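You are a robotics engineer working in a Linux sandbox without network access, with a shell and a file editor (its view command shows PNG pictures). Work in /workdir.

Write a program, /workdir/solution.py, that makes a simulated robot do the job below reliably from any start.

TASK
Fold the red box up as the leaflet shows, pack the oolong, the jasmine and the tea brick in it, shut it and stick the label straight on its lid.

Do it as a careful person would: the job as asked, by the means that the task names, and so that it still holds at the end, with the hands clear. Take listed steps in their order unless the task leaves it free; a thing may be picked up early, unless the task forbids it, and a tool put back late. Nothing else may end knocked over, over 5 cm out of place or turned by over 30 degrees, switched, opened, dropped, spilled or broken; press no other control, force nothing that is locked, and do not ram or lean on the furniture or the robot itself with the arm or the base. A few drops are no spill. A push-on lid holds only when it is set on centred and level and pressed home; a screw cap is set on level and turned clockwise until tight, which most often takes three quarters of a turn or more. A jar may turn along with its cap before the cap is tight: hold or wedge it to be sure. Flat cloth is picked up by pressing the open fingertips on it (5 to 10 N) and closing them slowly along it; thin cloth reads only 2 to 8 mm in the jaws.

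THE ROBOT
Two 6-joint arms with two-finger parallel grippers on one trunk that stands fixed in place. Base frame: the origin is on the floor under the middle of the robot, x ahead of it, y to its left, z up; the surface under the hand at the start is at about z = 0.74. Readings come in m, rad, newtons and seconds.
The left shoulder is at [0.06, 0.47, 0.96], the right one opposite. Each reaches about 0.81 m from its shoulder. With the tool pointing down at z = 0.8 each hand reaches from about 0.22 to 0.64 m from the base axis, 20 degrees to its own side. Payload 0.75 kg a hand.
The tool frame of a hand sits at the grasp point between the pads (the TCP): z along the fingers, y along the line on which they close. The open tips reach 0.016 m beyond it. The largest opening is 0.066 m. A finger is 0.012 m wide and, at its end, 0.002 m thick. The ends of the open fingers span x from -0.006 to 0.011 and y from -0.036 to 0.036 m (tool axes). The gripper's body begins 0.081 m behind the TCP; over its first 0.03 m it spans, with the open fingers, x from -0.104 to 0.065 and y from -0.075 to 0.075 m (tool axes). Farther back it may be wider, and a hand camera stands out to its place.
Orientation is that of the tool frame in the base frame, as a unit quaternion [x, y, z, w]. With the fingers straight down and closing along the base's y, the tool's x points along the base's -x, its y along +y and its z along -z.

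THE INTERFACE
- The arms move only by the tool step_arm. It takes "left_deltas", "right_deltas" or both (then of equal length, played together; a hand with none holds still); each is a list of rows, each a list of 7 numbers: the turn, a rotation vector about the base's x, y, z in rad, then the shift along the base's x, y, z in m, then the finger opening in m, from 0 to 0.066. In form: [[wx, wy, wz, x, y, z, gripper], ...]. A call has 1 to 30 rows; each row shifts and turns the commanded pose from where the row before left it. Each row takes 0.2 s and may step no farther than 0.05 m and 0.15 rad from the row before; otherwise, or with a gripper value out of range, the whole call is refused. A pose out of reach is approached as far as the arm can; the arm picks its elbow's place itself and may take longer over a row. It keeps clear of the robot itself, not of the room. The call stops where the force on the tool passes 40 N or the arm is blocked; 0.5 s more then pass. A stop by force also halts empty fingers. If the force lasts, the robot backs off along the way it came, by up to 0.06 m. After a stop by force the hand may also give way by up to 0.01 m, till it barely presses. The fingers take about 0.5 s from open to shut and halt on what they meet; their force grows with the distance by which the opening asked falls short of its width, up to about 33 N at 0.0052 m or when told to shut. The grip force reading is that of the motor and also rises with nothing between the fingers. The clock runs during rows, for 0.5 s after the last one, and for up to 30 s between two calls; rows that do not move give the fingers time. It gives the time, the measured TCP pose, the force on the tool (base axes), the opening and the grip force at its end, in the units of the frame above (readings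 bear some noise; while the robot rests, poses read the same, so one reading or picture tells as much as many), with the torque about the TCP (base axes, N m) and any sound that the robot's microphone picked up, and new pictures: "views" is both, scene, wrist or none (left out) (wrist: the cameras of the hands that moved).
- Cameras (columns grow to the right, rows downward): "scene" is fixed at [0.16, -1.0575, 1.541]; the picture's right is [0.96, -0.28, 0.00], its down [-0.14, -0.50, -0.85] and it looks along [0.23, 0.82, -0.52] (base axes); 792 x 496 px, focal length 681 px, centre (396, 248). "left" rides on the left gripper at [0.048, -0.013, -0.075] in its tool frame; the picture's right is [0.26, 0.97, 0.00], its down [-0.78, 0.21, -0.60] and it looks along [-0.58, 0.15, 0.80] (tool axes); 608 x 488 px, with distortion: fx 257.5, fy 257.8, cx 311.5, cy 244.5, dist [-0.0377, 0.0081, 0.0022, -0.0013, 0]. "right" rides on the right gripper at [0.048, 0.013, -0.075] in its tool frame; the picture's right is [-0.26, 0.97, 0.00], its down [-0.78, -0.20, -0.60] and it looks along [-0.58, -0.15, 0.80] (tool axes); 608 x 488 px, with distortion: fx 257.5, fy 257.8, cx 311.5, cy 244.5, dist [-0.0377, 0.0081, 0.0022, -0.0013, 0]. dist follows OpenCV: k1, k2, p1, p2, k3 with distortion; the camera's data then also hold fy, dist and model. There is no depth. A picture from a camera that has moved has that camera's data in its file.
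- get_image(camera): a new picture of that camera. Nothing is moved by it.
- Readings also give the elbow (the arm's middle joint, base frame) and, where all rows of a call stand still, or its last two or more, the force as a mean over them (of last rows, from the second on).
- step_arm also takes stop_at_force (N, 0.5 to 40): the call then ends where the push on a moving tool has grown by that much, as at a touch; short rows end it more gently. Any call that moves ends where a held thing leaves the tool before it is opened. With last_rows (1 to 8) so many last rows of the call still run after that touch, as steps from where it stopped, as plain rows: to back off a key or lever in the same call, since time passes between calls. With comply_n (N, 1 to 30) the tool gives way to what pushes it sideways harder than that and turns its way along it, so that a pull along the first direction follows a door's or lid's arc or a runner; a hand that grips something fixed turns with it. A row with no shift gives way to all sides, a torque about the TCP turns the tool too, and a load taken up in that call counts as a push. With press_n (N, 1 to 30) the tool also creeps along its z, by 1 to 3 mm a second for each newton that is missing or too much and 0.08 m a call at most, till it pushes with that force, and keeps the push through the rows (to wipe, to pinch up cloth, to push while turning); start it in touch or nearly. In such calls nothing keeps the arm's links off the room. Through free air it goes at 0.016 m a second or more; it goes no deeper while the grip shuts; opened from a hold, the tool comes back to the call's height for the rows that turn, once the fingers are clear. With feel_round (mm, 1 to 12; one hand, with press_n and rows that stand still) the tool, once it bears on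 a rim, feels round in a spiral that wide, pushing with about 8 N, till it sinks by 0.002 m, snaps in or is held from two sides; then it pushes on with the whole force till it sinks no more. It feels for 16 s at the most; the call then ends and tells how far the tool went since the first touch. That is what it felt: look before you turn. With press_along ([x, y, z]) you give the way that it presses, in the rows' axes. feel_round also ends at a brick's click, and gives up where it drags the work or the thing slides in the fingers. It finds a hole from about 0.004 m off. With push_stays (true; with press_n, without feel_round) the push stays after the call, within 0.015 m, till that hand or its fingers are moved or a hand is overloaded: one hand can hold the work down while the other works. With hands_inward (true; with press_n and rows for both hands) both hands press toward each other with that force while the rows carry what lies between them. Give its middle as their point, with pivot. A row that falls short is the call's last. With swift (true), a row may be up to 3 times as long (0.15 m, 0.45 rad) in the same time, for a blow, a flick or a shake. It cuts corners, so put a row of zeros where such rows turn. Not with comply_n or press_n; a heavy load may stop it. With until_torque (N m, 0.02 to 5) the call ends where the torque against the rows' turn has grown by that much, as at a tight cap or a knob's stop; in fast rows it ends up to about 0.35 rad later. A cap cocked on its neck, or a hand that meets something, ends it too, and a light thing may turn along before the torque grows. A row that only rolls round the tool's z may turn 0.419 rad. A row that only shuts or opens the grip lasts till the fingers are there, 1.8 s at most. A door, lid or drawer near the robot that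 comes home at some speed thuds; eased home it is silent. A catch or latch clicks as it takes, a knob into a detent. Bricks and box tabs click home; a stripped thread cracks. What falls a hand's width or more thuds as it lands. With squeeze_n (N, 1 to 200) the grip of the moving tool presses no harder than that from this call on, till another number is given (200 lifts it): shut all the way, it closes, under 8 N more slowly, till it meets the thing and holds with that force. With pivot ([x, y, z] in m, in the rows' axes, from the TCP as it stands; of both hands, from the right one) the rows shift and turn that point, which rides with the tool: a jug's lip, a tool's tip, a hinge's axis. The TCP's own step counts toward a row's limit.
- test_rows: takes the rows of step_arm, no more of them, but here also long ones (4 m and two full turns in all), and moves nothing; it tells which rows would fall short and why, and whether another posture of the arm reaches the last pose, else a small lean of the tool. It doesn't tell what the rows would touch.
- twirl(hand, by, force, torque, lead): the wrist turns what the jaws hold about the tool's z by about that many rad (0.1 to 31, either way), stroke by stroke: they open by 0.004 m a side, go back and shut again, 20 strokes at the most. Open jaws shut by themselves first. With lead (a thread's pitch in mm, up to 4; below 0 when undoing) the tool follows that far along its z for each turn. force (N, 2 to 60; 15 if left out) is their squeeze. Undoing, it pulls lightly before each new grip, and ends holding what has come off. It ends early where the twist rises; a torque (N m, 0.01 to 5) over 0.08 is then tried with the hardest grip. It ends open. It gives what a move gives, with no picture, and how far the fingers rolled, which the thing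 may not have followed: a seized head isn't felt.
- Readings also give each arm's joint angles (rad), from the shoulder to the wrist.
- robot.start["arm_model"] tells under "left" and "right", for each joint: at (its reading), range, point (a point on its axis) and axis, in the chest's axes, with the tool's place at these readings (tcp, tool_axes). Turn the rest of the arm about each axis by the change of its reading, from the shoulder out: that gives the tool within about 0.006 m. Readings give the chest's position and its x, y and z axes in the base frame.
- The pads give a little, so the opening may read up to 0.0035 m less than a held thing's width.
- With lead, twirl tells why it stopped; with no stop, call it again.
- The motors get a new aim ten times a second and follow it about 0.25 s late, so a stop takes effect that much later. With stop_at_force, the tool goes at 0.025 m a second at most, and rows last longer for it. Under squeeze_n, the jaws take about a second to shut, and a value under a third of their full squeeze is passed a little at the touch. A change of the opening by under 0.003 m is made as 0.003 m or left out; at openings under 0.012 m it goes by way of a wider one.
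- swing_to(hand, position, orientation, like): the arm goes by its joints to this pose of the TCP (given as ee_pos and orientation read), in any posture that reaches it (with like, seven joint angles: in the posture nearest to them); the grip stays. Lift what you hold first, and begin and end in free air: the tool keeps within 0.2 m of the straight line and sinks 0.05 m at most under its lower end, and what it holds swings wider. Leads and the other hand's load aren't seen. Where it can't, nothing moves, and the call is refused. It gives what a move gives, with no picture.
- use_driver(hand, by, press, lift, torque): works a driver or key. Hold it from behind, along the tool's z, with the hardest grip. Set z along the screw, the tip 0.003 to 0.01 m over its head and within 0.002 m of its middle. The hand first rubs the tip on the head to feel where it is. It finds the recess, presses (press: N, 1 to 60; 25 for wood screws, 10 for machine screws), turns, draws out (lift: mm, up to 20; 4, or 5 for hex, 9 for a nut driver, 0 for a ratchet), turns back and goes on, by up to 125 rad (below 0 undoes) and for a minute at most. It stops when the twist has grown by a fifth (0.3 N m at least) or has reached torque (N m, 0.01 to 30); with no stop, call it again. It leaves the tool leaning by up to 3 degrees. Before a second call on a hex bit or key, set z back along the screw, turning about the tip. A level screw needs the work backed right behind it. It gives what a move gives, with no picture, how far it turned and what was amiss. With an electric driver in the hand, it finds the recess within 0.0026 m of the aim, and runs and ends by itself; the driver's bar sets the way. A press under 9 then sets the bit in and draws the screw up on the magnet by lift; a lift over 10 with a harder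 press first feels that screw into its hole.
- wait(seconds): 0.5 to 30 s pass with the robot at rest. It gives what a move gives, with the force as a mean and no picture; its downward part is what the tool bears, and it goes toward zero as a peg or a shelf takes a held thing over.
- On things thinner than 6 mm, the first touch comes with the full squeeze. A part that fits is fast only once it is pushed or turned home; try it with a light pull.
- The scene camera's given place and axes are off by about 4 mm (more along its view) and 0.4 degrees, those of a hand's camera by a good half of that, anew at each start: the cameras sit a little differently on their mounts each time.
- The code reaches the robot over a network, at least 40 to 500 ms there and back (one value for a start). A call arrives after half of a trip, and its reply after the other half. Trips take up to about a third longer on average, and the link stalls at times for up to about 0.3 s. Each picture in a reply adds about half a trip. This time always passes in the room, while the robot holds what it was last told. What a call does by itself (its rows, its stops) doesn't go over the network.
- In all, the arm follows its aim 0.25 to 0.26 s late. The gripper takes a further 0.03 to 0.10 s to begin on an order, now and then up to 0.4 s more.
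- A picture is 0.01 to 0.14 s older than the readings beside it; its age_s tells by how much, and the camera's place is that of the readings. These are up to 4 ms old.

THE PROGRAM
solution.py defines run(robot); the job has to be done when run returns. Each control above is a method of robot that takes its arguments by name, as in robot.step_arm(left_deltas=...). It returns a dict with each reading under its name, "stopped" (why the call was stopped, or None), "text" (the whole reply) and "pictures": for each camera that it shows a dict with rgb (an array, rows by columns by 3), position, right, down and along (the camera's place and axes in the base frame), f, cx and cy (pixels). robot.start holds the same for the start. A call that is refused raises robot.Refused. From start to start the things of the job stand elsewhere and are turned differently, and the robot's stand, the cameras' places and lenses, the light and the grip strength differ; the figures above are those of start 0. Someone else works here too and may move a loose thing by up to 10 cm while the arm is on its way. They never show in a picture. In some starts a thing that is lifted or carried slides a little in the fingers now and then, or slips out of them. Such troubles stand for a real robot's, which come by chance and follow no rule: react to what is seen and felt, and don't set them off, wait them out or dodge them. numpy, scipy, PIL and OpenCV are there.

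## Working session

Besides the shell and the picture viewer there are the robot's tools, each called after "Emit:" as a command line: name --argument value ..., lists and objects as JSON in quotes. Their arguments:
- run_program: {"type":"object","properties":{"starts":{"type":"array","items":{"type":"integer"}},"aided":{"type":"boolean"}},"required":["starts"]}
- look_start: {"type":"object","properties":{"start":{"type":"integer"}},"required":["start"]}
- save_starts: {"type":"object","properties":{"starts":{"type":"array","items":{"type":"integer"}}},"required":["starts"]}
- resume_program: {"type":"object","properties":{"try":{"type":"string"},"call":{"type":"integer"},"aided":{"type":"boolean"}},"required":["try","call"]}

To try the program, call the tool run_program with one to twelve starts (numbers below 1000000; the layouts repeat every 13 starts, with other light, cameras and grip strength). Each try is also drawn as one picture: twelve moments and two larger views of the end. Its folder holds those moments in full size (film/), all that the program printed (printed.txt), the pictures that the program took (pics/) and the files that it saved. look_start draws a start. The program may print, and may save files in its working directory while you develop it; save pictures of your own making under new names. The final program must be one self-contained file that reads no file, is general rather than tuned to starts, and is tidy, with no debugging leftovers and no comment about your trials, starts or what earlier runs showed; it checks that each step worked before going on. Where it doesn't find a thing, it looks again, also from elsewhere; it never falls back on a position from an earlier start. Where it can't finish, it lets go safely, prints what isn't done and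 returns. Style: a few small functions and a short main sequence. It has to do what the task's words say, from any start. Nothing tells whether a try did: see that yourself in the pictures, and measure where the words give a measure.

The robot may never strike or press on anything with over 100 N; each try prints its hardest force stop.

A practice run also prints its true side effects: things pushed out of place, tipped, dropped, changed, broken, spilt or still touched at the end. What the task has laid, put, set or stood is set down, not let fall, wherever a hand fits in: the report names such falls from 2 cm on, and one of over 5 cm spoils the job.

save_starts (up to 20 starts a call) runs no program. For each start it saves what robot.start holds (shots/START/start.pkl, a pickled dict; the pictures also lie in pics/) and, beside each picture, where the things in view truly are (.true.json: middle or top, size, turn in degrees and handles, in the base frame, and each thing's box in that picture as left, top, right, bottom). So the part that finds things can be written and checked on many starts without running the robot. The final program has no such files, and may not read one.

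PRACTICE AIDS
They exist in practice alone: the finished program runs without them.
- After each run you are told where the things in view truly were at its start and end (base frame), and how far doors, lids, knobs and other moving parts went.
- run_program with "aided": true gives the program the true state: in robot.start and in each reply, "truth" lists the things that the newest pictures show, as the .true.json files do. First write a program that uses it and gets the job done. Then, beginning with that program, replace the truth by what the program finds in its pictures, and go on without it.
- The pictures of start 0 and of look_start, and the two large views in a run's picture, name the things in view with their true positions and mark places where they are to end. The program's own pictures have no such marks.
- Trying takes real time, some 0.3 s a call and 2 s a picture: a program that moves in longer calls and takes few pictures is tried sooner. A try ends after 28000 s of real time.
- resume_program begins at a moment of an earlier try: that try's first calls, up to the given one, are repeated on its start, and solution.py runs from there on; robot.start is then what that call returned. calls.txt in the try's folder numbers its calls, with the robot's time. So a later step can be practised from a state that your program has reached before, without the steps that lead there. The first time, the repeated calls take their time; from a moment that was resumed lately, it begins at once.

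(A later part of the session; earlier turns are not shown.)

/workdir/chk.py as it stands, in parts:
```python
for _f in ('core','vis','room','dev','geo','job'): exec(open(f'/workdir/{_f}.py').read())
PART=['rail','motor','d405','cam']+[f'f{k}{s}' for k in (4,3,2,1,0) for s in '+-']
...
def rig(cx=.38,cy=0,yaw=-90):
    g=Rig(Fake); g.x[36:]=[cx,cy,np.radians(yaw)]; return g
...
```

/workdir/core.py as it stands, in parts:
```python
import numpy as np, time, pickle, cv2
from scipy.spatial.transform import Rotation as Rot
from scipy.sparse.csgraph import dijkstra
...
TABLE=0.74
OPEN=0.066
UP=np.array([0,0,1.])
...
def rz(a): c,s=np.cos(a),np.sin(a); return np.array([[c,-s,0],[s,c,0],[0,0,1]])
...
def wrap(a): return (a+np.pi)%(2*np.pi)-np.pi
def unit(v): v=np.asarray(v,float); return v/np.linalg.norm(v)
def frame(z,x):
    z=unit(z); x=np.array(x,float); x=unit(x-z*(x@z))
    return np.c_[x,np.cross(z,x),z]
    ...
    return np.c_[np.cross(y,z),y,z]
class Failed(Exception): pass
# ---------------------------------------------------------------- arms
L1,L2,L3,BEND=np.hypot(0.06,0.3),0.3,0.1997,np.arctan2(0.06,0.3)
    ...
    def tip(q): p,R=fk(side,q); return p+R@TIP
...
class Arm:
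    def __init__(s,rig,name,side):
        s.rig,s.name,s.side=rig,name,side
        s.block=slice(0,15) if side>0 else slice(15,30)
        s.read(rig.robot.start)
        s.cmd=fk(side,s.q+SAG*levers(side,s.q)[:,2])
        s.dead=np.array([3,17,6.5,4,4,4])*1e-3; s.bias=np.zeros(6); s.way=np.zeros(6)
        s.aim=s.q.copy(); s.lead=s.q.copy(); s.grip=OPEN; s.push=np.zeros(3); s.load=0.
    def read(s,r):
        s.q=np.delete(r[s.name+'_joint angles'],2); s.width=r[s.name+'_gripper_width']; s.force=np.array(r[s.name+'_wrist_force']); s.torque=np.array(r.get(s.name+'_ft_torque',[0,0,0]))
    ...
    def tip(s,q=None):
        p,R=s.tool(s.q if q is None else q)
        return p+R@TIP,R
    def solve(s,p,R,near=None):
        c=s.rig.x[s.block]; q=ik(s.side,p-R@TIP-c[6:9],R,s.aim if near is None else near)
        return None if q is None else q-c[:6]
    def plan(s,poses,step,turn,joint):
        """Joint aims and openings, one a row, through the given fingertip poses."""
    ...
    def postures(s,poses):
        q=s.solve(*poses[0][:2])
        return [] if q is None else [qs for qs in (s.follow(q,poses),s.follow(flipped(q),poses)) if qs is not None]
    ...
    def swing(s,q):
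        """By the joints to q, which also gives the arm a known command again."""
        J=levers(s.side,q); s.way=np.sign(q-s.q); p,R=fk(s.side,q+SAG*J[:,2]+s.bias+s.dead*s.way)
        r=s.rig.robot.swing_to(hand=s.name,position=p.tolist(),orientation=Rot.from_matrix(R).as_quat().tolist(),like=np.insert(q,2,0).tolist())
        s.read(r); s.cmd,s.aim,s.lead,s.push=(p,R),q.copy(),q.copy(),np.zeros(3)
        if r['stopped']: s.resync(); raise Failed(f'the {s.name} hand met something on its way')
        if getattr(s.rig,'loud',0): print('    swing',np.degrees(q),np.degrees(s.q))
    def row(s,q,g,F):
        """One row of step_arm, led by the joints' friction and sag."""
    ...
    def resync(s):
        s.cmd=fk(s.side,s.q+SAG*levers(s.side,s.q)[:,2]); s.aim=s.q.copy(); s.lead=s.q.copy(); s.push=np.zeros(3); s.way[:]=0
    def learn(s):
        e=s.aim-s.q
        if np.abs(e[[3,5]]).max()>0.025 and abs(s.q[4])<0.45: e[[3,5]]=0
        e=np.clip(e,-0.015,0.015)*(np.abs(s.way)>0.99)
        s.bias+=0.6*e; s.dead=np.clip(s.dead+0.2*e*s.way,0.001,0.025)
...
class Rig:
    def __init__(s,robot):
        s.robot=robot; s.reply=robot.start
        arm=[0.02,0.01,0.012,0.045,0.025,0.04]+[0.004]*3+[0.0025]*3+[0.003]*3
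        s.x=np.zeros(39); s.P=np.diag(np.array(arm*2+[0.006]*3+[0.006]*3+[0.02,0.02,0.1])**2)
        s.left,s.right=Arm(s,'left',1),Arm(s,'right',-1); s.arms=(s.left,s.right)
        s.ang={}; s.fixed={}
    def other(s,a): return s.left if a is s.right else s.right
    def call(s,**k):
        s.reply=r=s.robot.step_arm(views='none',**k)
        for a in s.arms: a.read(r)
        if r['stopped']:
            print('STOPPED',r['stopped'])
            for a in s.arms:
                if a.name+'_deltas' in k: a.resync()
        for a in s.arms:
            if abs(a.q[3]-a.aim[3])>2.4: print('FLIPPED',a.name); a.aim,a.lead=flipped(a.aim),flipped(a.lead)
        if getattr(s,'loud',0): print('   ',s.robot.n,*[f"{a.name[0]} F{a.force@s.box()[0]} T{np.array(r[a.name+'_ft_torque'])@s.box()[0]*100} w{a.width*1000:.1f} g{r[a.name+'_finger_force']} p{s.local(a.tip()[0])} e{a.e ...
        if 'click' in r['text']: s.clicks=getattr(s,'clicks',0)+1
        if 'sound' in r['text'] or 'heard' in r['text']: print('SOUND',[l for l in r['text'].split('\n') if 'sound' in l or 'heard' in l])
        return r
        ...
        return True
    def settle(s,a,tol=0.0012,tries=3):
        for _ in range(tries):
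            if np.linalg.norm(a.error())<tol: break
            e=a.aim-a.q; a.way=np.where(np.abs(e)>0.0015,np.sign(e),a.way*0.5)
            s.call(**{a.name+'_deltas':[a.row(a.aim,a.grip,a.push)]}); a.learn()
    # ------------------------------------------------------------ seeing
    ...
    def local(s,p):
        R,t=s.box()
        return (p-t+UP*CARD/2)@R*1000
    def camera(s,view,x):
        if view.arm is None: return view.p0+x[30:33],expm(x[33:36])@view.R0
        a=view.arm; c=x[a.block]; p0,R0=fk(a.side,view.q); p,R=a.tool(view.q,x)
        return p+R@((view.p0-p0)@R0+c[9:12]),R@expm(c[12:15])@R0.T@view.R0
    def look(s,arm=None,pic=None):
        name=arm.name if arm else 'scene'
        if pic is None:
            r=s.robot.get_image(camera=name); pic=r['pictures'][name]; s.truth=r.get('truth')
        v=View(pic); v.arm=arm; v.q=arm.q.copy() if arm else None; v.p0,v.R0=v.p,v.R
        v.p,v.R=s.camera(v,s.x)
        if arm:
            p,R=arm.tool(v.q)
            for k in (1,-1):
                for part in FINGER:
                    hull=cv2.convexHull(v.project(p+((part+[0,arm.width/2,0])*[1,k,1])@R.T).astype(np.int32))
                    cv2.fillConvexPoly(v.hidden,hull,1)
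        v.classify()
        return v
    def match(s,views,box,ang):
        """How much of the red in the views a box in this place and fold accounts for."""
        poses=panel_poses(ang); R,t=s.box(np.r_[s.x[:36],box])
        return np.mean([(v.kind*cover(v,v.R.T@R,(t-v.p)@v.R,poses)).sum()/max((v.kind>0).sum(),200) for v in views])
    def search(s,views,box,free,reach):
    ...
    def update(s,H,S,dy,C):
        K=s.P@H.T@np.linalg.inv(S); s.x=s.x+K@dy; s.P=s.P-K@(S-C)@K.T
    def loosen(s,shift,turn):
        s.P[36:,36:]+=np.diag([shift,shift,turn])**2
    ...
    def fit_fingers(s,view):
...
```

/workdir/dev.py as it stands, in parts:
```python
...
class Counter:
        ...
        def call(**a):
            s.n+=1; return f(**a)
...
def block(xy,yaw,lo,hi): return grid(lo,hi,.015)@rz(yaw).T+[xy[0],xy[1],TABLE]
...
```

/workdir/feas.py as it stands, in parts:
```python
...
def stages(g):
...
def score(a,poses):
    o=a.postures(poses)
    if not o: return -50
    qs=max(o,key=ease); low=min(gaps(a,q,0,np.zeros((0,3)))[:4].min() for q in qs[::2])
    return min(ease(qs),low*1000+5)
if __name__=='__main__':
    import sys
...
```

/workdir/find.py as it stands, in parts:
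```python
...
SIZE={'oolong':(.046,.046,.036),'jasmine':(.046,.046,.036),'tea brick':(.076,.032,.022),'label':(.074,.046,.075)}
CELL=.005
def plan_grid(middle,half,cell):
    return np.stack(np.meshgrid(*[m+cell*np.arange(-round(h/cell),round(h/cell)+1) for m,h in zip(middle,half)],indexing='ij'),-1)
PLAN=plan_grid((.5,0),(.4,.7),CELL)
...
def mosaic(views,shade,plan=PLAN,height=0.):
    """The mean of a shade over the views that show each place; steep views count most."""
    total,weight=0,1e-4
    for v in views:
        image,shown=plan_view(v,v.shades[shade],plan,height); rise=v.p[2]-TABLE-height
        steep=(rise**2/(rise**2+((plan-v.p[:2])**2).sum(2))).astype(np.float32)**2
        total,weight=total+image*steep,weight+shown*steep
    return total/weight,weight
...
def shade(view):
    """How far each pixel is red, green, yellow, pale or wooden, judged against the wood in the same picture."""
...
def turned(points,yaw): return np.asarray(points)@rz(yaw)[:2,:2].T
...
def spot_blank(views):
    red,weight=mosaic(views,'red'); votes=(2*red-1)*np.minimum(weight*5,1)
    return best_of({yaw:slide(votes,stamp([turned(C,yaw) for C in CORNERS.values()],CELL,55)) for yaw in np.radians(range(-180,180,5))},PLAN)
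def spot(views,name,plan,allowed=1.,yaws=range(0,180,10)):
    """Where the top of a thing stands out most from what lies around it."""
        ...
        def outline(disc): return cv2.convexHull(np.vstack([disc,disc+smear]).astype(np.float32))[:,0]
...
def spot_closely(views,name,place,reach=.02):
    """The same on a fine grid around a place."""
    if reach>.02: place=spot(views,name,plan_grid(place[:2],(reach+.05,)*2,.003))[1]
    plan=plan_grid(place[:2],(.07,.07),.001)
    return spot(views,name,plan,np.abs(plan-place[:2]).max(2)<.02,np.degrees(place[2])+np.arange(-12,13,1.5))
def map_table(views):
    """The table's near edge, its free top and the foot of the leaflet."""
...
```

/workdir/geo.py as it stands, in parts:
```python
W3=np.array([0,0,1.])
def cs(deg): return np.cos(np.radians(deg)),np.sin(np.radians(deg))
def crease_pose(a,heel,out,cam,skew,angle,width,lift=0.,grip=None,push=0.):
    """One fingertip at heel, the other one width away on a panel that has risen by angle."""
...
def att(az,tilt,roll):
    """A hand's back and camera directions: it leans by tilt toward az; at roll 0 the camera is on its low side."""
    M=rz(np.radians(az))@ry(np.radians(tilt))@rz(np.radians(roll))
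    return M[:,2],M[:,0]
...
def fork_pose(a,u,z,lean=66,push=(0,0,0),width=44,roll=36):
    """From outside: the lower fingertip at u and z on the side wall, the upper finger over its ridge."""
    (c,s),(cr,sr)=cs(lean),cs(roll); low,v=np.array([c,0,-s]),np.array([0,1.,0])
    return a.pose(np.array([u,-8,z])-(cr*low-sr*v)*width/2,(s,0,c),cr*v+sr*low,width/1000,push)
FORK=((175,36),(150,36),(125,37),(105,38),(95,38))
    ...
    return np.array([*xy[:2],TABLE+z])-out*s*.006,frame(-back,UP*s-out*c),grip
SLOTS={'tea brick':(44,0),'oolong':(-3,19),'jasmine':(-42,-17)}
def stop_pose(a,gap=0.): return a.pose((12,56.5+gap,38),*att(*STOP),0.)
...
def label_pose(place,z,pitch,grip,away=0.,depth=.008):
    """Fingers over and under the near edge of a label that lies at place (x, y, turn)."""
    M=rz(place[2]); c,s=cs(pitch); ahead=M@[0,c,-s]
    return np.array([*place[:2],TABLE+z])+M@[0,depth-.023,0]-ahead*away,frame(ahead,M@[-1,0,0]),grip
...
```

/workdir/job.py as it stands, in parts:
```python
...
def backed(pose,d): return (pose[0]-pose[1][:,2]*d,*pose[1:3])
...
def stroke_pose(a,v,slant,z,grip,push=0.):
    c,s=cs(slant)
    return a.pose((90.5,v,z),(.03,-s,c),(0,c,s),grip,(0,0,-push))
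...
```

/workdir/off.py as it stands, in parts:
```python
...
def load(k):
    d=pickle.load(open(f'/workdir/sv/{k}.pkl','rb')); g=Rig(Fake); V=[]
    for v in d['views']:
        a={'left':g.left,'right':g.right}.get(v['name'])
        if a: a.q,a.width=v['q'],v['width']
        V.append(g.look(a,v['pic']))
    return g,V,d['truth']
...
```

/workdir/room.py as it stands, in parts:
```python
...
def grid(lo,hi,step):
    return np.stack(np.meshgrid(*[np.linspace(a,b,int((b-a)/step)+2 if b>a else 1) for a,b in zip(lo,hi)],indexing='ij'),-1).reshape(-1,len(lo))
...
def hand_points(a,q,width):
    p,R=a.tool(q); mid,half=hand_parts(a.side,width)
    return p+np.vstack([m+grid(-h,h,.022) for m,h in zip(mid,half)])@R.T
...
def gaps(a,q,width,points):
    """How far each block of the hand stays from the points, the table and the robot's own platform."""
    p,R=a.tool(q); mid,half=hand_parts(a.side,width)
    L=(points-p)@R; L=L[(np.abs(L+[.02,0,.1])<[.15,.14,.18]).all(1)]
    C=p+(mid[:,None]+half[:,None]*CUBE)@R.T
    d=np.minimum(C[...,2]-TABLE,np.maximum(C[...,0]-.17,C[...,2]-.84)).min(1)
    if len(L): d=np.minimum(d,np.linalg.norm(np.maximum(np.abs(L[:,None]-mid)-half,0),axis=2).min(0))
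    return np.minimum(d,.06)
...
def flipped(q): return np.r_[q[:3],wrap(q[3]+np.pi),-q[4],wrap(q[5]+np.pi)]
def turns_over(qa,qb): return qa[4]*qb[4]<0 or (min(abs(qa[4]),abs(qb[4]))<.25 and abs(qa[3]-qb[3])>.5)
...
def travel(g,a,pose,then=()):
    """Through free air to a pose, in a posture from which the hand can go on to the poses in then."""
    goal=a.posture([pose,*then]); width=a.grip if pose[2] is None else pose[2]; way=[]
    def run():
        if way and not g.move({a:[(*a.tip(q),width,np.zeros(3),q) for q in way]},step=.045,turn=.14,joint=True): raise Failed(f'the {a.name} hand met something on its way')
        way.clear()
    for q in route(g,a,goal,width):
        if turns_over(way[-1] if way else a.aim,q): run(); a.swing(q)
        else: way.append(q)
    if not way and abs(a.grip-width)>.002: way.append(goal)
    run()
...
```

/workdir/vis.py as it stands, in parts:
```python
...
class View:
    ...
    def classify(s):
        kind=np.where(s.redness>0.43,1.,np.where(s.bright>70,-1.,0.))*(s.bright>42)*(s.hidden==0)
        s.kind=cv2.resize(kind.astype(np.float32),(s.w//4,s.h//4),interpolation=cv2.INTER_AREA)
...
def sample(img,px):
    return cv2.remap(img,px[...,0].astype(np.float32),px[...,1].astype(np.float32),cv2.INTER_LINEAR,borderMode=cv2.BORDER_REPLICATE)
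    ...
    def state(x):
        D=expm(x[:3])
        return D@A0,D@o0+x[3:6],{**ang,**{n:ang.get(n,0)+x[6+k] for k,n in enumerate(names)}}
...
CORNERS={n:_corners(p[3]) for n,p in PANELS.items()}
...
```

View /workdir/v/a.png

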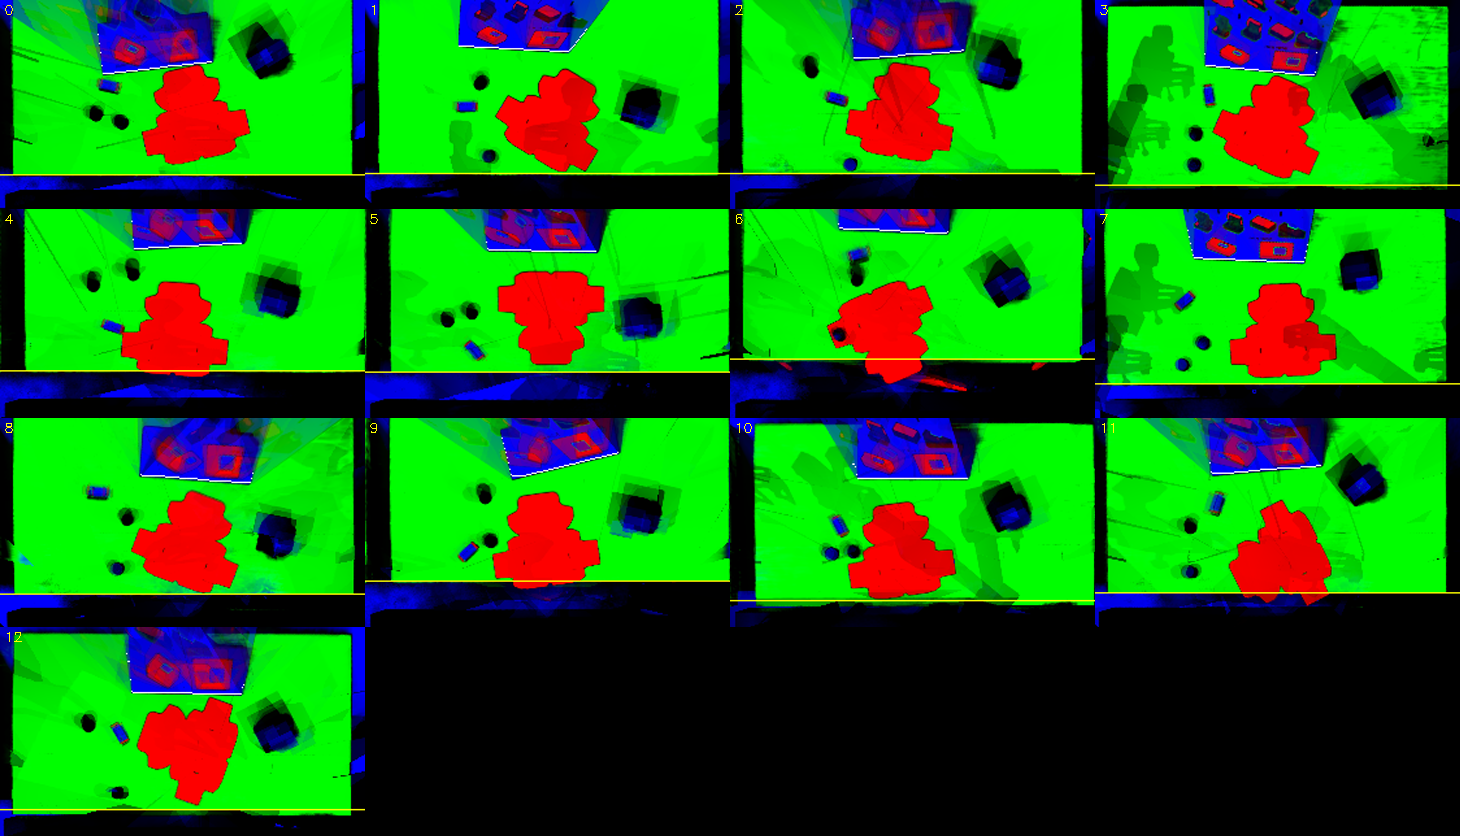

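```bash
cd /workdir; sed -i "s/('core','vis','room','dev','geo','job')/('core','vis','room','find','dev','geo','job')/" chk.py; python3 - <<'E'
exec(open('feas.py').read().replace("__main__","x"))
g=rig(.375,.035,-94); S=stages(g); del S['label']
S['raisein']=(g.left,[backed(fork_pose(g.left,*FORK[0]),.03)]); S['raiseinr']=(g.right,[backed(fork_pose(g.right,*FORK[0]),.03)])
H=np.full((50,100),999.)
for n,(a,poses) in S.items():
    qs=max(a.postures(poses),key=ease); ext=[]
    for q in qs:
        P=g.local(hand_points(a,q,.05)); ext.append(P)
        for u,v,z in P:
            i,j=int((v+250)//10),int((u+500)//10)
            if 0<=i<50 and 0<=j<100: H[i,j]=min(H[i,j],z)
    P=np.vstack(ext); 
    for h in (50,90):
        Q=P[P[:,2]<h]
        if len(Q) and np.abs(Q[:,0]).max()>205: print(n,h,'u',Q[:,0].min().round(),Q[:,0].max().round(),'v',Q[:,1].min().round(),Q[:,1].max().round())
for i in range(48,-1,-2): print(f'{i*10-250:5d}',''.join('#' if (m:=H[i:i+2,j].min())<48 else '+' if m<65 else '.' if m<95 else ' ' for j in range(100)))
print('      '+''.join(f'{u:<10d}' for u in range(-500,500,100)))
E
```

```text
innerl 50 u -227.0 -39.0 v -69.0 -16.0
innerl 90 u -253.0 -27.0 v -112.0 -5.0
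innerr 50 u 39.0 227.0 v -69.0 -16.0
innerr 90 u 27.0 253.0 v -112.0 -5.0
lift-1 50 u -248.0 -85.0 v -117.0 38.0
lift-1 90 u -279.0 -85.0 v -199.0 38.0
turn-1 50 u -251.0 -99.0 v -115.0 49.0
turn-1 90 u -295.0 -97.0 v -133.0 56.0
ear-1l 50 u -214.0 -43.0 v -108.0 -4.0
ear-1l 90 u -255.0 -43.0 v -118.0 50.0
ear-1r 50 u 43.0 214.0 v -108.0 -4.0
ear-1r 90 u 43.0 255.0 v -118.0 50.0
lift1 50 u -240.0 -84.0 v -48.0 136.0
lift1 90 u -278.0 -84.0 v -55.0 223.0
turn1 50 u -247.0 -99.0 v -57.0 116.0
turn1 90 u -278.0 -97.0 v -65.0 142.0
ear1l 50 u -242.0 -44.0 v -21.0 111.0
ear1l 90 u -259.0 -44.0 v -95.0 125.0
ear1r 50 u 44.0 242.0 v -21.0 111.0
ear1r 90 u 44.0 259.0 v -95.0 125.0
raisel 50 u -241.0 -115.0 v -46.0 -13.0
raisel 90 u -253.0 -50.0 v -54.0 -13.0
forkl 50 u -307.0 -79.0 v -60.0 55.0
forkl 90 u -345.0 -75.0 v -60.0 55.0
wingl 90 u -251.0 -85.0 v -124.0 113.0
cornerl 90 u -272.0 -72.0 v -73.0 173.0
raiser 50 u 115.0 241.0 v -46.0 -13.0
raiser 90 u 50.0 253.0 v -54.0 -13.0
forkr 50 u 79.0 307.0 v -60.0 55.0
forkr 90 u 75.0 345.0 v -60.0 55.0
wingr 90 u 85.0 251.0 v -124.0 113.0
cornerr 90 u 72.0 272.0 v -73.0 173.0
raisein 50 u -335.0 -202.0 v -36.0 39.0
raisein 90 u -339.0 -184.0 v -60.0 55.0
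raiseinr 50 u 202.0 335.0 v -36.0 39.0
raiseinr 90 u 184.0 339.0 v -60.0 55.0
  230                                                                                                     
  210                              ..+. ..                                                                
  190                              ....++..                                                               
  170                          .  . ..+...                                      .                         
  150                         ...+...+....                    ..             .+...                        
  130                       ..+.##++.+..                     . ..   +     +.++++....                      
  110                       ...+##+######...+..              ...#++#++  .##++++++.                        
   90                       ...+############++##             #####++#######+#+++.                         
   70                         .+##################### .   #########++########++++.                        
   50                   .. .++++#########################+#########+.#########++++++. ..                  
   30                  +++##+#.###############################################++#.#+##+++                 
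   10                   .++.+###############################+###################++#+.++.                  
  -10              ......++++######################################################++++......             
  -30                 +##################################################################+                
  -50                 +++######################################################+#######+++                
  -70                  ..++++..############################+#+######++########+++..++++..                 
  -90                      ....##############+#############+.....#+..########+.+..                        
 -110                     .....#############++#############+.....+++.######++.+..                         
 -130                      ....+######+#............+.+++++.............   +. ..                          
 -150                           ........ .  .......++................ .      .                            
 -170                              .....    ............. .                                               
 -190                              .....                                                                  
 -210                              .....                                                                  
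 -230                                                                                                     
 -250                                                                                                     
      -500      -400      -300      -200      -100      0         100       200       300       400       
```

```bash
cd /workdir; grep -h "STOPPED" runs/*/printed.txt | cut -c1-250 | sed 's/[0-9.]\+/N/g' | sort | uniq -c | sort -rn | head; grep -l "left the tool" runs/*/printed.txt; grep -h -B3 -A3 "left the tool" runs/05[0-9]*/printed.txt | cut -c1-230 | head -50; tail -3 runs/059*/calls.txt; grep -h SOUND runs/*/printed.txt | sort | uniq -c
```

```text
     10 STOPPED stopped in row N (right hand): the force on the tool passed its limit at N N (the readings are from after the stop); the commanded pose is now the measured one
      5 STOPPED stopped in row N (left hand): the force on the tool passed its limit at N N (the readings are from after the stop); the commanded pose is now the measured one
      3 STOPPED stopped in row N (right hand): the force on the tool passed its limit at N N (the readings are from after the stop) (hand on the other arm); the commanded pose is now the measured one
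      3 STOPPED stopped in row N (left hand): the held thing left the tool; the commanded pose is now the measured one
      2 STOPPED stopped in row N (right hand): the held thing left the tool; the commanded pose is now the measured one
      1 STOPPED stopped in row N (left hand): the force on the tool changed by as much as was asked; the commanded pose now lies on the row's line, as far along as the tool got
runs/015_start7/printed.txt
runs/016_start7/printed.txt
runs/040_start7/printed.txt
runs/050_start7/printed.txt
   locate 0.58 [(332, 0.8), (230, 0.7)] lid=2/0 tuck=71/74 wingL=82/78 wingR=85/80 [-0.8  2.6 -4.5]
[13] flaps innerL=86 innerR=87 outerL=90 outerR=89 topL=93 topR=92 tuck=74 wingL=78 wingR=80 ([0.377, 0.026, 0.741], -89.0, 0)
CKPT flaps call 503
STOPPED stopped in row 15 (left hand): the held thing left the tool; the commanded pose is now the measured one
[14] half back=92 front=90 innerL=86 lid=29 outerL=90 topL=93 topR=92 tuck=132 wingL=78 wingR=80 ([0.371, 0.024, 0.741], -89.0, 0) l[ -8  -4 110]e[0 0 0]
STOPPED stopped in row 7 (left hand): the held thing left the tool; the commanded pose is now the measured one
[15] entry back=92 front=90 innerL=85 lid=30 outerL=90 topL=95 topR=92 tuck=141 wingL=77 wingR=80 ([0.354, 0.022, 0.741], -91.0, 0) l[ -6 -13  93]e[0 0 0]
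[16] in back=92 front=90 innerL=85 lid=30 outerL=90 topL=95 topR=92 tuck=139 wingL=76 wingR=80 ([0.35, 0.022, 0.741], -90.0, 0) l[ -5 -15  89]e[ 5 13 19]
[17] down back=92 front=90 innerL=86 lid=27 outerL=90 topL=94 topR=92 tuck=92 wingL=75 wingR=80 ([0.324, 0.022, 0.741], -86.0, 0) l[ -8 -39  59]e[ 2  9 16]
618 1117.8 s step_arm
619 1118.0 s get_image
620 1118.4 s get_image
      2 SOUND ['heard: click']
```

```bash
cd /workdir; python3 - <<'E'
exec(open('feas.py').read().replace("__main__","x"))
import json
for k in range(13):
    T=pickle.load(open(f'sv/{k}.pkl','rb'))['truth']; t=T['label']; P=np.r_[t['centre'][:2],np.radians(t['yaw'])]
    g=rig(.375,.035,-94); R=g.right
    F=np.vstack([block(P,P[2],(-.06,0,.02),(.06,.118,.075)),block(P,P[2],(-.037,-.023,.075),(.037,.023,.075))])
    S=stages(g); S['forkin']=(R,[backed(fork_pose(R,*FORK[0]),.03)]); out=[]
    for n,(a,poses) in S.items():
        if a is R and n!='label':
            d=min(gaps(a,q,.05,F)[:4].min() for q in max(a.postures(poses),key=ease))
            if d<.035 and d<min(gaps(a,q,.05,F[:0])[:4].min() for q in max(a.postures(poses),key=ease)): out.append(f'{n}:{d*1000:.0f}')
    print(k,P[:2]*1000,t['yaw'],*out,'| pick',[(p,round(score(R,[label_pose(P,.076,p,.03,.04),label_pose(P,.076,p,.03),label_pose(P,.09,p,0,.05)]))) for p in (16,24,32,40)],np.degrees(q).round() if (q:=R.solve(*label_pose(P,.076,24,.03)[:2])) is not None else None)
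E
```

```text
0 [ 614. -353.] -59.0 | pick [(16, 41), (24, 32), (32, 21), (40, 12)] [  1.  37. 114. -43. -42. 112.]
1 [ 410. -326.] -105.0 forkin:2 | pick [(16, 19), (24, 39), (32, 43), (40, 33)] [ 54.  27. 143.  73. -63.  80.]
2 [ 549. -314.] -105.0 | pick [(16, 44), (24, 42), (32, 32), (40, 24)] [ 36.  35. 119.  65. -52.  64.]
3 [ 460. -384.] -61.0 | pick [(16, 30), (24, 30), (32, 33), (40, 19)] [ -5.  26. 148. -36. -61.  94.]
4 [ 486. -348.] -104.0 | pick [(16, 38), (24, 47), (32, 36), (40, 26)] [ 38.  29. 136.  59. -57.  76.]
5 [ 411. -364.] -83.0 forkin:19 | pick [(16, 13), (24, 12), (32, 16), (40, 16)] [ 29.  26. 159.  21. -71.  92.]
6 [ 545. -382.] -57.0 | pick [(16, 47), (24, 41), (32, 29), (40, 19)] [ -6.  31. 129. -47. -51. 106.]
7 [ 579. -317.] -82.0 | pick [(16, 46), (24, 34), (32, 18), (40, 4)] [ 21.  33. 124.  18. -44.  82.]
8 [ 375. -329.] -101.0 forkr:3 forkin:0 | pick [(16, 9), (24, 7), (32, 17), (40, 27)] [ 59.  26. 150.  72. -65.  86.]
9 [ 458. -344.] -102.0 | pick [(16, 25), (24, 44), (32, 38), (40, 27)] [ 41.  28. 141.  58. -59.  79.]
10 [ 469. -386.] -66.0 | pick [(16, 28), (24, 29), (32, 31), (40, 16)] [ -1.  26. 148. -27. -61.  93.]
11 [ 585. -353.] -51.0 | pick [(16, 42), (24, 37), (32, 27), (40, 19)] [ -3.  36. 117. -56. -47. 115.]
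12 [ 432. -377.] -62.0 cornerr:27 | pick [(16, 21), (24, 21), (32, 25), (40, 19)] [ -3.  26. 154. -31. -66.  90.]
```

```bash
cd /workdir; mkdir -p old; cp core.py vis.py room.py dev.py geo.py job.py find.py old/; python3 - <<'E'
s=open('core.py').read()
s=s.replace("class Failed(Exception): pass","class Failed(Exception): pass\ndef cs(deg): return np.cos(np.radians(deg)),np.sin(np.radians(deg))")
s=s.replace("s.push=np.zeros(3); s.load=0.","s.push=np.zeros(3); s.load=0.; s.adrift=False")
s=s.replace("""s.cmd,s.aim,s.lead,s.push=(p,R),q.copy(),q.copy(),np.zeros(3)
""","""s.cmd,s.aim,s.lead,s.push,s.adrift=(p,R),q.copy(),q.copy(),np.zeros(3),False
""")
s=s.replace("""        if getattr(s.rig,'loud',0): print('    swing',np.degrees(q),np.degrees(s.q))\n""","")
s=s.replace("s.push=np.zeros(3); s.way[:]=0","s.push=np.zeros(3); s.way[:]=0; s.adrift=True")
s=s.replace("    def learn(s):\n","    def learn(s):\n        if s.adrift: return\n")
i=s.index("    def call(s,**k):"); j=s.index("    def settle(")
s=s[:i]+'''    def call(s,rows,**options):
        """One step_arm call; returns why it was stopped, if it was."""
        reply=s.robot.step_arm(views='none',**{a.name+'_deltas':r for a,r in rows.items()},**options)
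        s.clicks+='click' in reply['text']
        for a in s.arms:
            a.read(reply)
            if reply['stopped'] and a in rows: a.resync()
            if abs(a.q[3]-a.aim[3])>2.4: a.aim,a.lead=flipped(a.aim),flipped(a.lead)
        return reply['stopped']
    def move(s,paths,step=0.025,turn=0.11,joint=False,free=True,hold=0,**options):
        """Take the fingertips through poses (point, axes, opening, push); free says that they touch nothing."""
        plans={a:a.plan(p if isinstance(p,list) else [p],step,turn,joint) for a,p in paths.items()}
        done,n=0,max(map(len,plans.values()))+hold
        while done<n:
            end=min(n,done+30)
            why=s.call({a:[a.row(*p[min(i,len(p)-1)]) for i in range(done,end)] for a,p in plans.items()},**options)
            if why and ('left the tool' not in why or any(a.load for a in plans)): raise Failed(why)
            done=done+max(1,int(re.search(r'row (\\d+)',why)[1])) if why else end
        if free:
            for a in plans: a.learn()
'''+s[j:]
s=s.replace("s.call(**{a.name+'_deltas':[a.row(a.aim,a.grip,a.push)]}); a.learn()","s.call({a:[a.row(a.aim,a.grip,a.push)]}); a.learn()")
s=s.replace("import numpy as np, time, pickle, cv2","import re\nimport numpy as np, time, pickle, cv2")
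s=s.replace("s.ang={}; s.fixed={}","s.ang={}; s.fixed={}; s.things={}; s.clicks=0; s.goal=None")
s=s.replace("r=s.robot.get_image(camera=name); pic=r['pictures'][name]; s.truth=r.get('truth')","pic=s.robot.get_image(camera=name)['pictures'][name]")
open('core.py','w').write(s)
s=open('room.py').read()
s=s.replace("""        if way and not g.move({a:[(*a.tip(q),width,np.zeros(3),q) for q in way]},step=.045,turn=.14,joint=True): raise Failed(f'the {a.name} hand met something on its way')
""","""        if way: g.move({a:[(*a.tip(q),width,np.zeros(3),q) for q in way]},step=.045,turn=.14,joint=True)
""").replace("if turns_over(way[-1] if way else a.aim,q): run(); a.swing(q)","if a.adrift or turns_over(way[-1] if way else a.aim,q): run(); a.swing(q)")
open('room.py','w').write(s)
s=open('geo.py').read()
s=s.replace("def cs(deg): return np.cos(np.radians(deg)),np.sin(np.radians(deg))\n","").replace("W3=np.array([0,0,1.])\n","").replace("W3","UP")
s=s.replace("SLOTS={'tea brick':(44,0),'oolong':(-3,19),'jasmine':(-42,-17)}","SLOTS={'oolong':(42,-15),'jasmine':(3,20),'tea brick':(-45,3)}")
s+='''def stroke_pose(a,z,grip,push=0.):
    c,s=cs(30)
    return a.pose((90.5,14,z),(.03,-s,c),(0,c,s),grip,(0,0,-push))
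def backed(pose,d): return (pose[0]-pose[1][:,2]*d,*pose[1:3])
def raised(pose,d): return (pose[0]+UP*d,*pose[1:3])
def opened(pose,grip): return (*pose[:2],grip)
def homeward(a,xy): return np.array([.06-xy[0],.47*a.side-xy[1],0])
def finger_pose(a,xy,z,lean,grip=.004,push=(0,0,0)):
    """Fingertips over xy, the hand leaning toward its shoulder."""
    c,s=cs(lean)
    return np.array([*xy[:2],TABLE+z]),frame(-UP*c-unit(homeward(a,xy))*s,(-1,0,0)),grip,np.array(push,float)
def gaze_pose(a,x,y,z,ahead,inward,roll): return np.array([x,y*a.side,z]),frame([ahead,-a.side*inward,-1],[-np.cos(roll),a.side*np.sin(roll),0]),OPEN
'''
open('geo.py','w').write(s)
E
cat > scan.py <<'E'
# ---------------------------------------------------------------- looking round
LOOKOUTS=((.42,.14,.98,.35,.1,0),(.44,.36,.98,.35,0,0),(.27,.42,.98,-.1,0,0))
FURTHER=((.3,.2,1.,0,.2,1.),(.5,.25,1.02,.5,0,1.),(.35,.52,1.,.2,0,-.8))
CLOSE_LOOKS=((-.1,.14,.92,0,.1,.3),(-.04,.13,.87,.2,.5,1.5),(-.15,.13,.87,.6,.1,.5),(0,.15,.87,-.3,.4,1.3),(-.06,.2,.87,.1,.9,2.2))
TOP=plan_grid((.5,0),(.32,.6),.004)
def block(place,lo,hi): return grid(lo,hi,.015)@rz(place[2]).T+[place[0],place[1],TABLE]
def note(g,name,place):
    """Remember where a thing stands, also as something to keep clear of."""
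    g.things[name]=place; l,w,h=SIZE[name]
    g.fixed[name]=block(place,(-l/2,-w/2,h if name=='label' else h/2),(l/2,w/2,h))
    if name=='label': g.fixed['feeder']=block(place,(-.06,0,.03),(.06,.12,.08))
def tour(g,stations):
    views=[]
    for station in stations:
        g.move({a:gaze_pose(a,*station) for a in g.arms},step=.045,joint=True)
        views+=[g.look(a) for a in g.arms]
    return views+[g.look()]
def refresh(g,views):
    for v in views: v.p,v.R=g.camera(v,g.x)
    return views
def find_blank(g):
    """Find the flat box, and tune the arms' and cameras' places by its outline. Returns the views taken."""
    views=[g.look(a,g.robot.start['pictures'][a.name]) for a in g.arms]
    for v in views: g.fit_fingers(v)
    for stations in (LOOKOUTS,FURTHER):
        views+=tour(g,stations); score,box=spot_blank(refresh(g,views))
        if score>.4: break
    else: raise Failed('no flat red box is in sight')
    g.x[36:]=box; g.P[36:,36:]=np.diag([.012,.012,.06])**2
    for v in views[::-1]: g.track(v)
    x,y=np.clip(centred(g.x[36:])[:2],(.37,-.04),(.45,.06))
    for dx,dy,*rest in CLOSE_LOOKS:
        g.move({a:gaze_pose(a,x+dx,a.side*y+dy,*rest) for a in g.arms},step=.04,joint=True)
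        pair=[g.look(a) for a in g.arms]; views+=pair
        if g.match(pair,g.x[36:],{})<.6: fit(g,pair)
        else:
            for v in pair: g.track(v)
    return refresh(g,views)
def apart(g,name,plan):
    """Where in a plan the thing may be: clear of the others."""
    allowed=np.ones(plan.shape[:2],bool)
    for other,points in g.fixed.items():
        if other!=name and (other,name)!=('feeder','label'):
            allowed&=KDTree(points[:,:2]).query(plan,distance_upper_bound=.02)[0]>.012+.006*(other=='leaflet')
    return allowed
def find_thing(g,views,name):
    score,place=spot(views,name,TOP,apart(g,name,TOP))
    if score<(.55 if name=='label' else .33): return False
    place=spot_closely(views,name,place)[1]
    if name=='label':
        wood=mosaic(views,'wood',place[:2]+turned(grid((-.03,-.09),(.03,.09),.06),place[2]).reshape(3,-1,2))[0]
        place[2]+=np.pi*(wood[:,0].mean()<wood[:,-1].mean())
    note(g,name,place)
    return True
def survey(g):
    views=find_blank(g); g.edge,g.free,foot=map_table(views)
    if len(foot): g.fixed['leaflet']=np.vstack([np.c_[foot[::3]+(back,0),np.full(len(foot[::3]),TABLE+z)] for back,z in [(z*.3,z) for z in np.arange(0,.3,.02)]+[(b,0) for b in np.arange(.1,.3,.02)]])
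    for stations in ((),FURTHER):
        if stations: views+=tour(g,stations)
        missing=[name for name in ('label','oolong','tea brick','jasmine') if name not in g.things and not find_thing(g,views,name)]
        if not missing: break
    else: raise Failed('not found: '+', '.join(missing))
    g.goal=work_place(g); rest(g,*g.arms)
def rest(g,*arms):
    for a in arms:
        R=rz(g.goal[2]); back,camera=(R@(d*(-a.side,1,1)) for d in att(-20,4,-10))
        travel(g,a,(np.r_[g.goal[:2],TABLE]+R@(-a.side*.205,-.06,.16),frame(-back,camera),OPEN))
def fit(g,views,**free):
    """Fit the box and the given folds to the views, searching farther afield if it is not where it was."""
    score,box,ang=g.search(views,g.x[36:],free,.016)
    if score<.5:
        around=sorted(g.x[36:]+grid((-.11,-.11,-.4),(.11,.11,.4),.03)[::9],key=lambda b:-g.match(views,b,g.ang))
        found=max((g.search(views,b,free,.016) for b in around[:3]),key=lambda r:r[0])
        if found[0]>score+.1: score,box,ang=found
    g.x[36:]=box; g.ang.update(ang); g.loosen(.004,.03)
    for v in views: g.track(v,{n:4 for n in free})
    return score
def locate(g,*arms,**free): return fit(g,[g.look(a) for a in arms or g.arms],**free)
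def see(g,*arms,**free):
    """Refine the box's place and the given folds from close by."""
    for a in arms: g.track(g.look(a),free)
E
cat > shift.py <<'E'
# ---------------------------------------------------------------- sliding the box
PIVOT=np.array([0,.04])
OUTLINE=np.vstack(list(CORNERS.values()))-PIVOT
WORK_ZONE=np.vstack([grid((-.345,-.065),(.345,.065),.02),grid((-.28,-.135),(.28,.145),.02),grid((-.14,.14),(.14,.25),.02)])
def centred(box): return np.r_[box[:2]+turned(PIVOT,box[2]),box[2]]
def footprint(state): return state[:2]+turned(OUTLINE,state[2])
def room_map(g):
    """How far each place on the table is from what must not be pushed."""
    points=np.vstack([p[:,:2] for name,p in g.fixed.items() if name not in SIZE])
    return np.minimum(KDTree(points).query(PLAN)[0],PLAN[...,0]-.16).astype(np.float32)
def clearance(room,states): return sample(room,(np.array([footprint(s) for s in states])-PLAN[0,0])[...,::-1]/CELL).min(1)
def work_place(g,margin=.08):
    """Where both hands reach all of the box, with its front on the table and room for the lid and the hands."""
    room=room_map(g); feeder=g.fixed['feeder']
    def cost(box):
        x,y,_=box; beside=np.abs(feeder[np.abs(feeder[:,0]-x)<.08,1]-y).min(initial=1)
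        return (abs(x-.372)+abs(y-.03-.5*(x-.372))+10*max(0,g.edge+margin-x)+2*max(0,.33-beside)
                +10*max(0,.015-clearance(room,[centred(box)])[0]))
    return min(grid((.345,.02,-1.63),(.42,.056,-1.63),.005),key=cost)
def between(a,b): return np.linspace(a,b,int(np.linalg.norm(b[:2]-a[:2])/.012+abs(b[2]-a[2])/.1)+2)
def slide_plan(g):
    """Places of the blank's middle, with its turn, by way of which it gets to the work place untouched."""
    room=room_map(g); start,goal=centred(g.x[36:]),centred(g.goal); short=wrap(goal[2]-start[2])
    want=min(.02,*clearance(room,[start,goal]))-.002; plans=[]
    for turn in (short,short-2*np.pi*np.sign(short))[:1+(abs(short)>1.5)]:
        end=np.r_[goal[:2],start[2]+turn]; plans.append([start,end])
        for via in grid((max(.38,g.edge+.09),-.04),(.47,.1),.02):
            plans+=[[start,*(np.r_[via,start[2]+f*turn] for f in shares),end] for shares in ((0,),(.25,),(.5,),(.75,),(1,),(0,1),(.2,.8))]
    def cost(knots):
        legs=np.abs(np.diff(knots,axis=0)); states=np.vstack([between(*leg) for leg in zip(knots,knots[1:])])
        return legs[:,:2].sum()+.1*np.ceil(legs[:,2]+.01).sum()+30*max(0,want-clearance(room,states).min())
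    return min(plans,key=cost)
def pull(g,tracks,z,leans,grip=.004):
    """Press fingertips lightly on something of height z and take it along, each hand on its own track."""
    def pose(a,xy,lift,push=(0,0,0)): return finger_pose(a,xy,z+lift,leans[a],grip,push)
    for a,track in tracks.items(): travel(g,a,pose(a,track[0],.07),[pose(a,xy,0) for xy in track])
    yield
    press=dict(free=False,press_n=3,press_along=[0,0,-1])
    g.move({a:pose(a,track[0],.009) for a,track in tracks.items()},step=.015)
    g.move({a:pose(a,track[0],.005) for a,track in tracks.items()},hold=3,**press)
    g.move({a:[pose(a,q,.005,np.r_[2*unit(q-p+1e-9),0]) for p,q in zip(track,track[1:])] for a,track in tracks.items()},step=.03,**press)
    g.move({a:pose(a,a.tip()[0],.06) for a in tracks},free=False,step=.012)
    for a in tracks: a.swing(a.solve(*pose(a,a.tip()[0],.1)[:2]))
def lean_for(a,track): return np.interp(max(np.linalg.norm(homeward(a,xy)) for xy in track),(.5,.6,.68),(12,22,40))
def hover(g,tracks,z,grip):
    for a,track in tracks.items():
        lean=lean_for(a,track)
        travel(g,a,finger_pose(a,track[0],z+.07,lean,grip),[finger_pose(a,xy,z,lean) for xy in track])
def pull(g,tracks,z,grip):
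    """Press the fingertips lightly on something of height z and take it along, each hand on its own track."""
    def pose(a,xy,lift,push=(0,0,0)): return finger_pose(a,xy,z+lift,lean_for(a,tracks[a]),grip,push)
    press=dict(free=False,press_n=3,press_along=[0,0,-1])
    g.move({a:pose(a,track[0],.009) for a,track in tracks.items()},step=.015)
    g.move({a:pose(a,track[0],.005) for a,track in tracks.items()},hold=3,**press)
    g.move({a:[pose(a,q,.005,np.r_[2*unit(q-p+1e-9),0]) for p,q in zip(track,track[1:])] for a,track in tracks.items()},step=.03,**press)
    g.move({a:pose(a,a.tip()[0],.06) for a in tracks},free=False,step=.012)
    for a in tracks: a.swing(a.solve(*pose(a,a.tip()[0],.1)[:2]))
def slide_blank(g,start,end):
    """One stroke with a fingertip of each hand on either side of the blank's middle."""
    states=between(start,end); middle=(start+end)/2; near=np.clip(.47-max(start[0],end[0]),-.035,0)
    tracks={a:[s[:2]+turned((near,.09*a.side),s[2]-middle[2]) for s in states] for a in g.arms}
    hover(g,tracks,.002,.004); locate(g)
    if np.linalg.norm(centred(g.x[36:])[:2]-start[:2])>.015: return
    pull(g,tracks,.002,.004)
    g.x[36:]=*(end[:2]-turned(PIVOT,end[2])),wrap(end[2]); rest(g,*g.arms); locate(g)
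def misplaced(g,shift,turn):
    off=g.x[36:]-g.goal
    return np.linalg.norm(off[:2])>shift or abs(wrap(off[2]))>np.radians(turn)
def place_blank(g):
    for _ in range(10):
        knots=slide_plan(g)
        swept=np.vstack([footprint(s) for leg in zip(knots,knots[1:]) for s in between(*leg)])
        if clear_away(g,np.vstack([swept,g.goal[:2]+turned(WORK_ZONE,g.goal[2])])): rest(g,*g.arms); locate(g); continue
        if not misplaced(g,.008,3): return
        start,end=knots[:2]; slide_blank(g,start,start+(end-start)/np.ceil(abs(end[2]-start[2])+.01))
    if misplaced(g,.015,6): raise Failed('the blank does not slide to where the hands can fold it')
E
python3 - <<'E'
s=open('/workdir/shift.py').read()
i=s.index("def pull(g,tracks,z,leans"); j=s.index("def lean_for")
open('/workdir/shift.py','w').write(s[:i]+s[j:])
s=open('/workdir/core.py').read()
s=s.replace("from scipy.spatial.transform","from scipy.spatial import KDTree\nfrom scipy.spatial.transform").replace("        v.classify()\n","        v.classify(); shade(v)\n")
open('/workdir/core.py','w').write(s)
E
```

```text
(no output)
```

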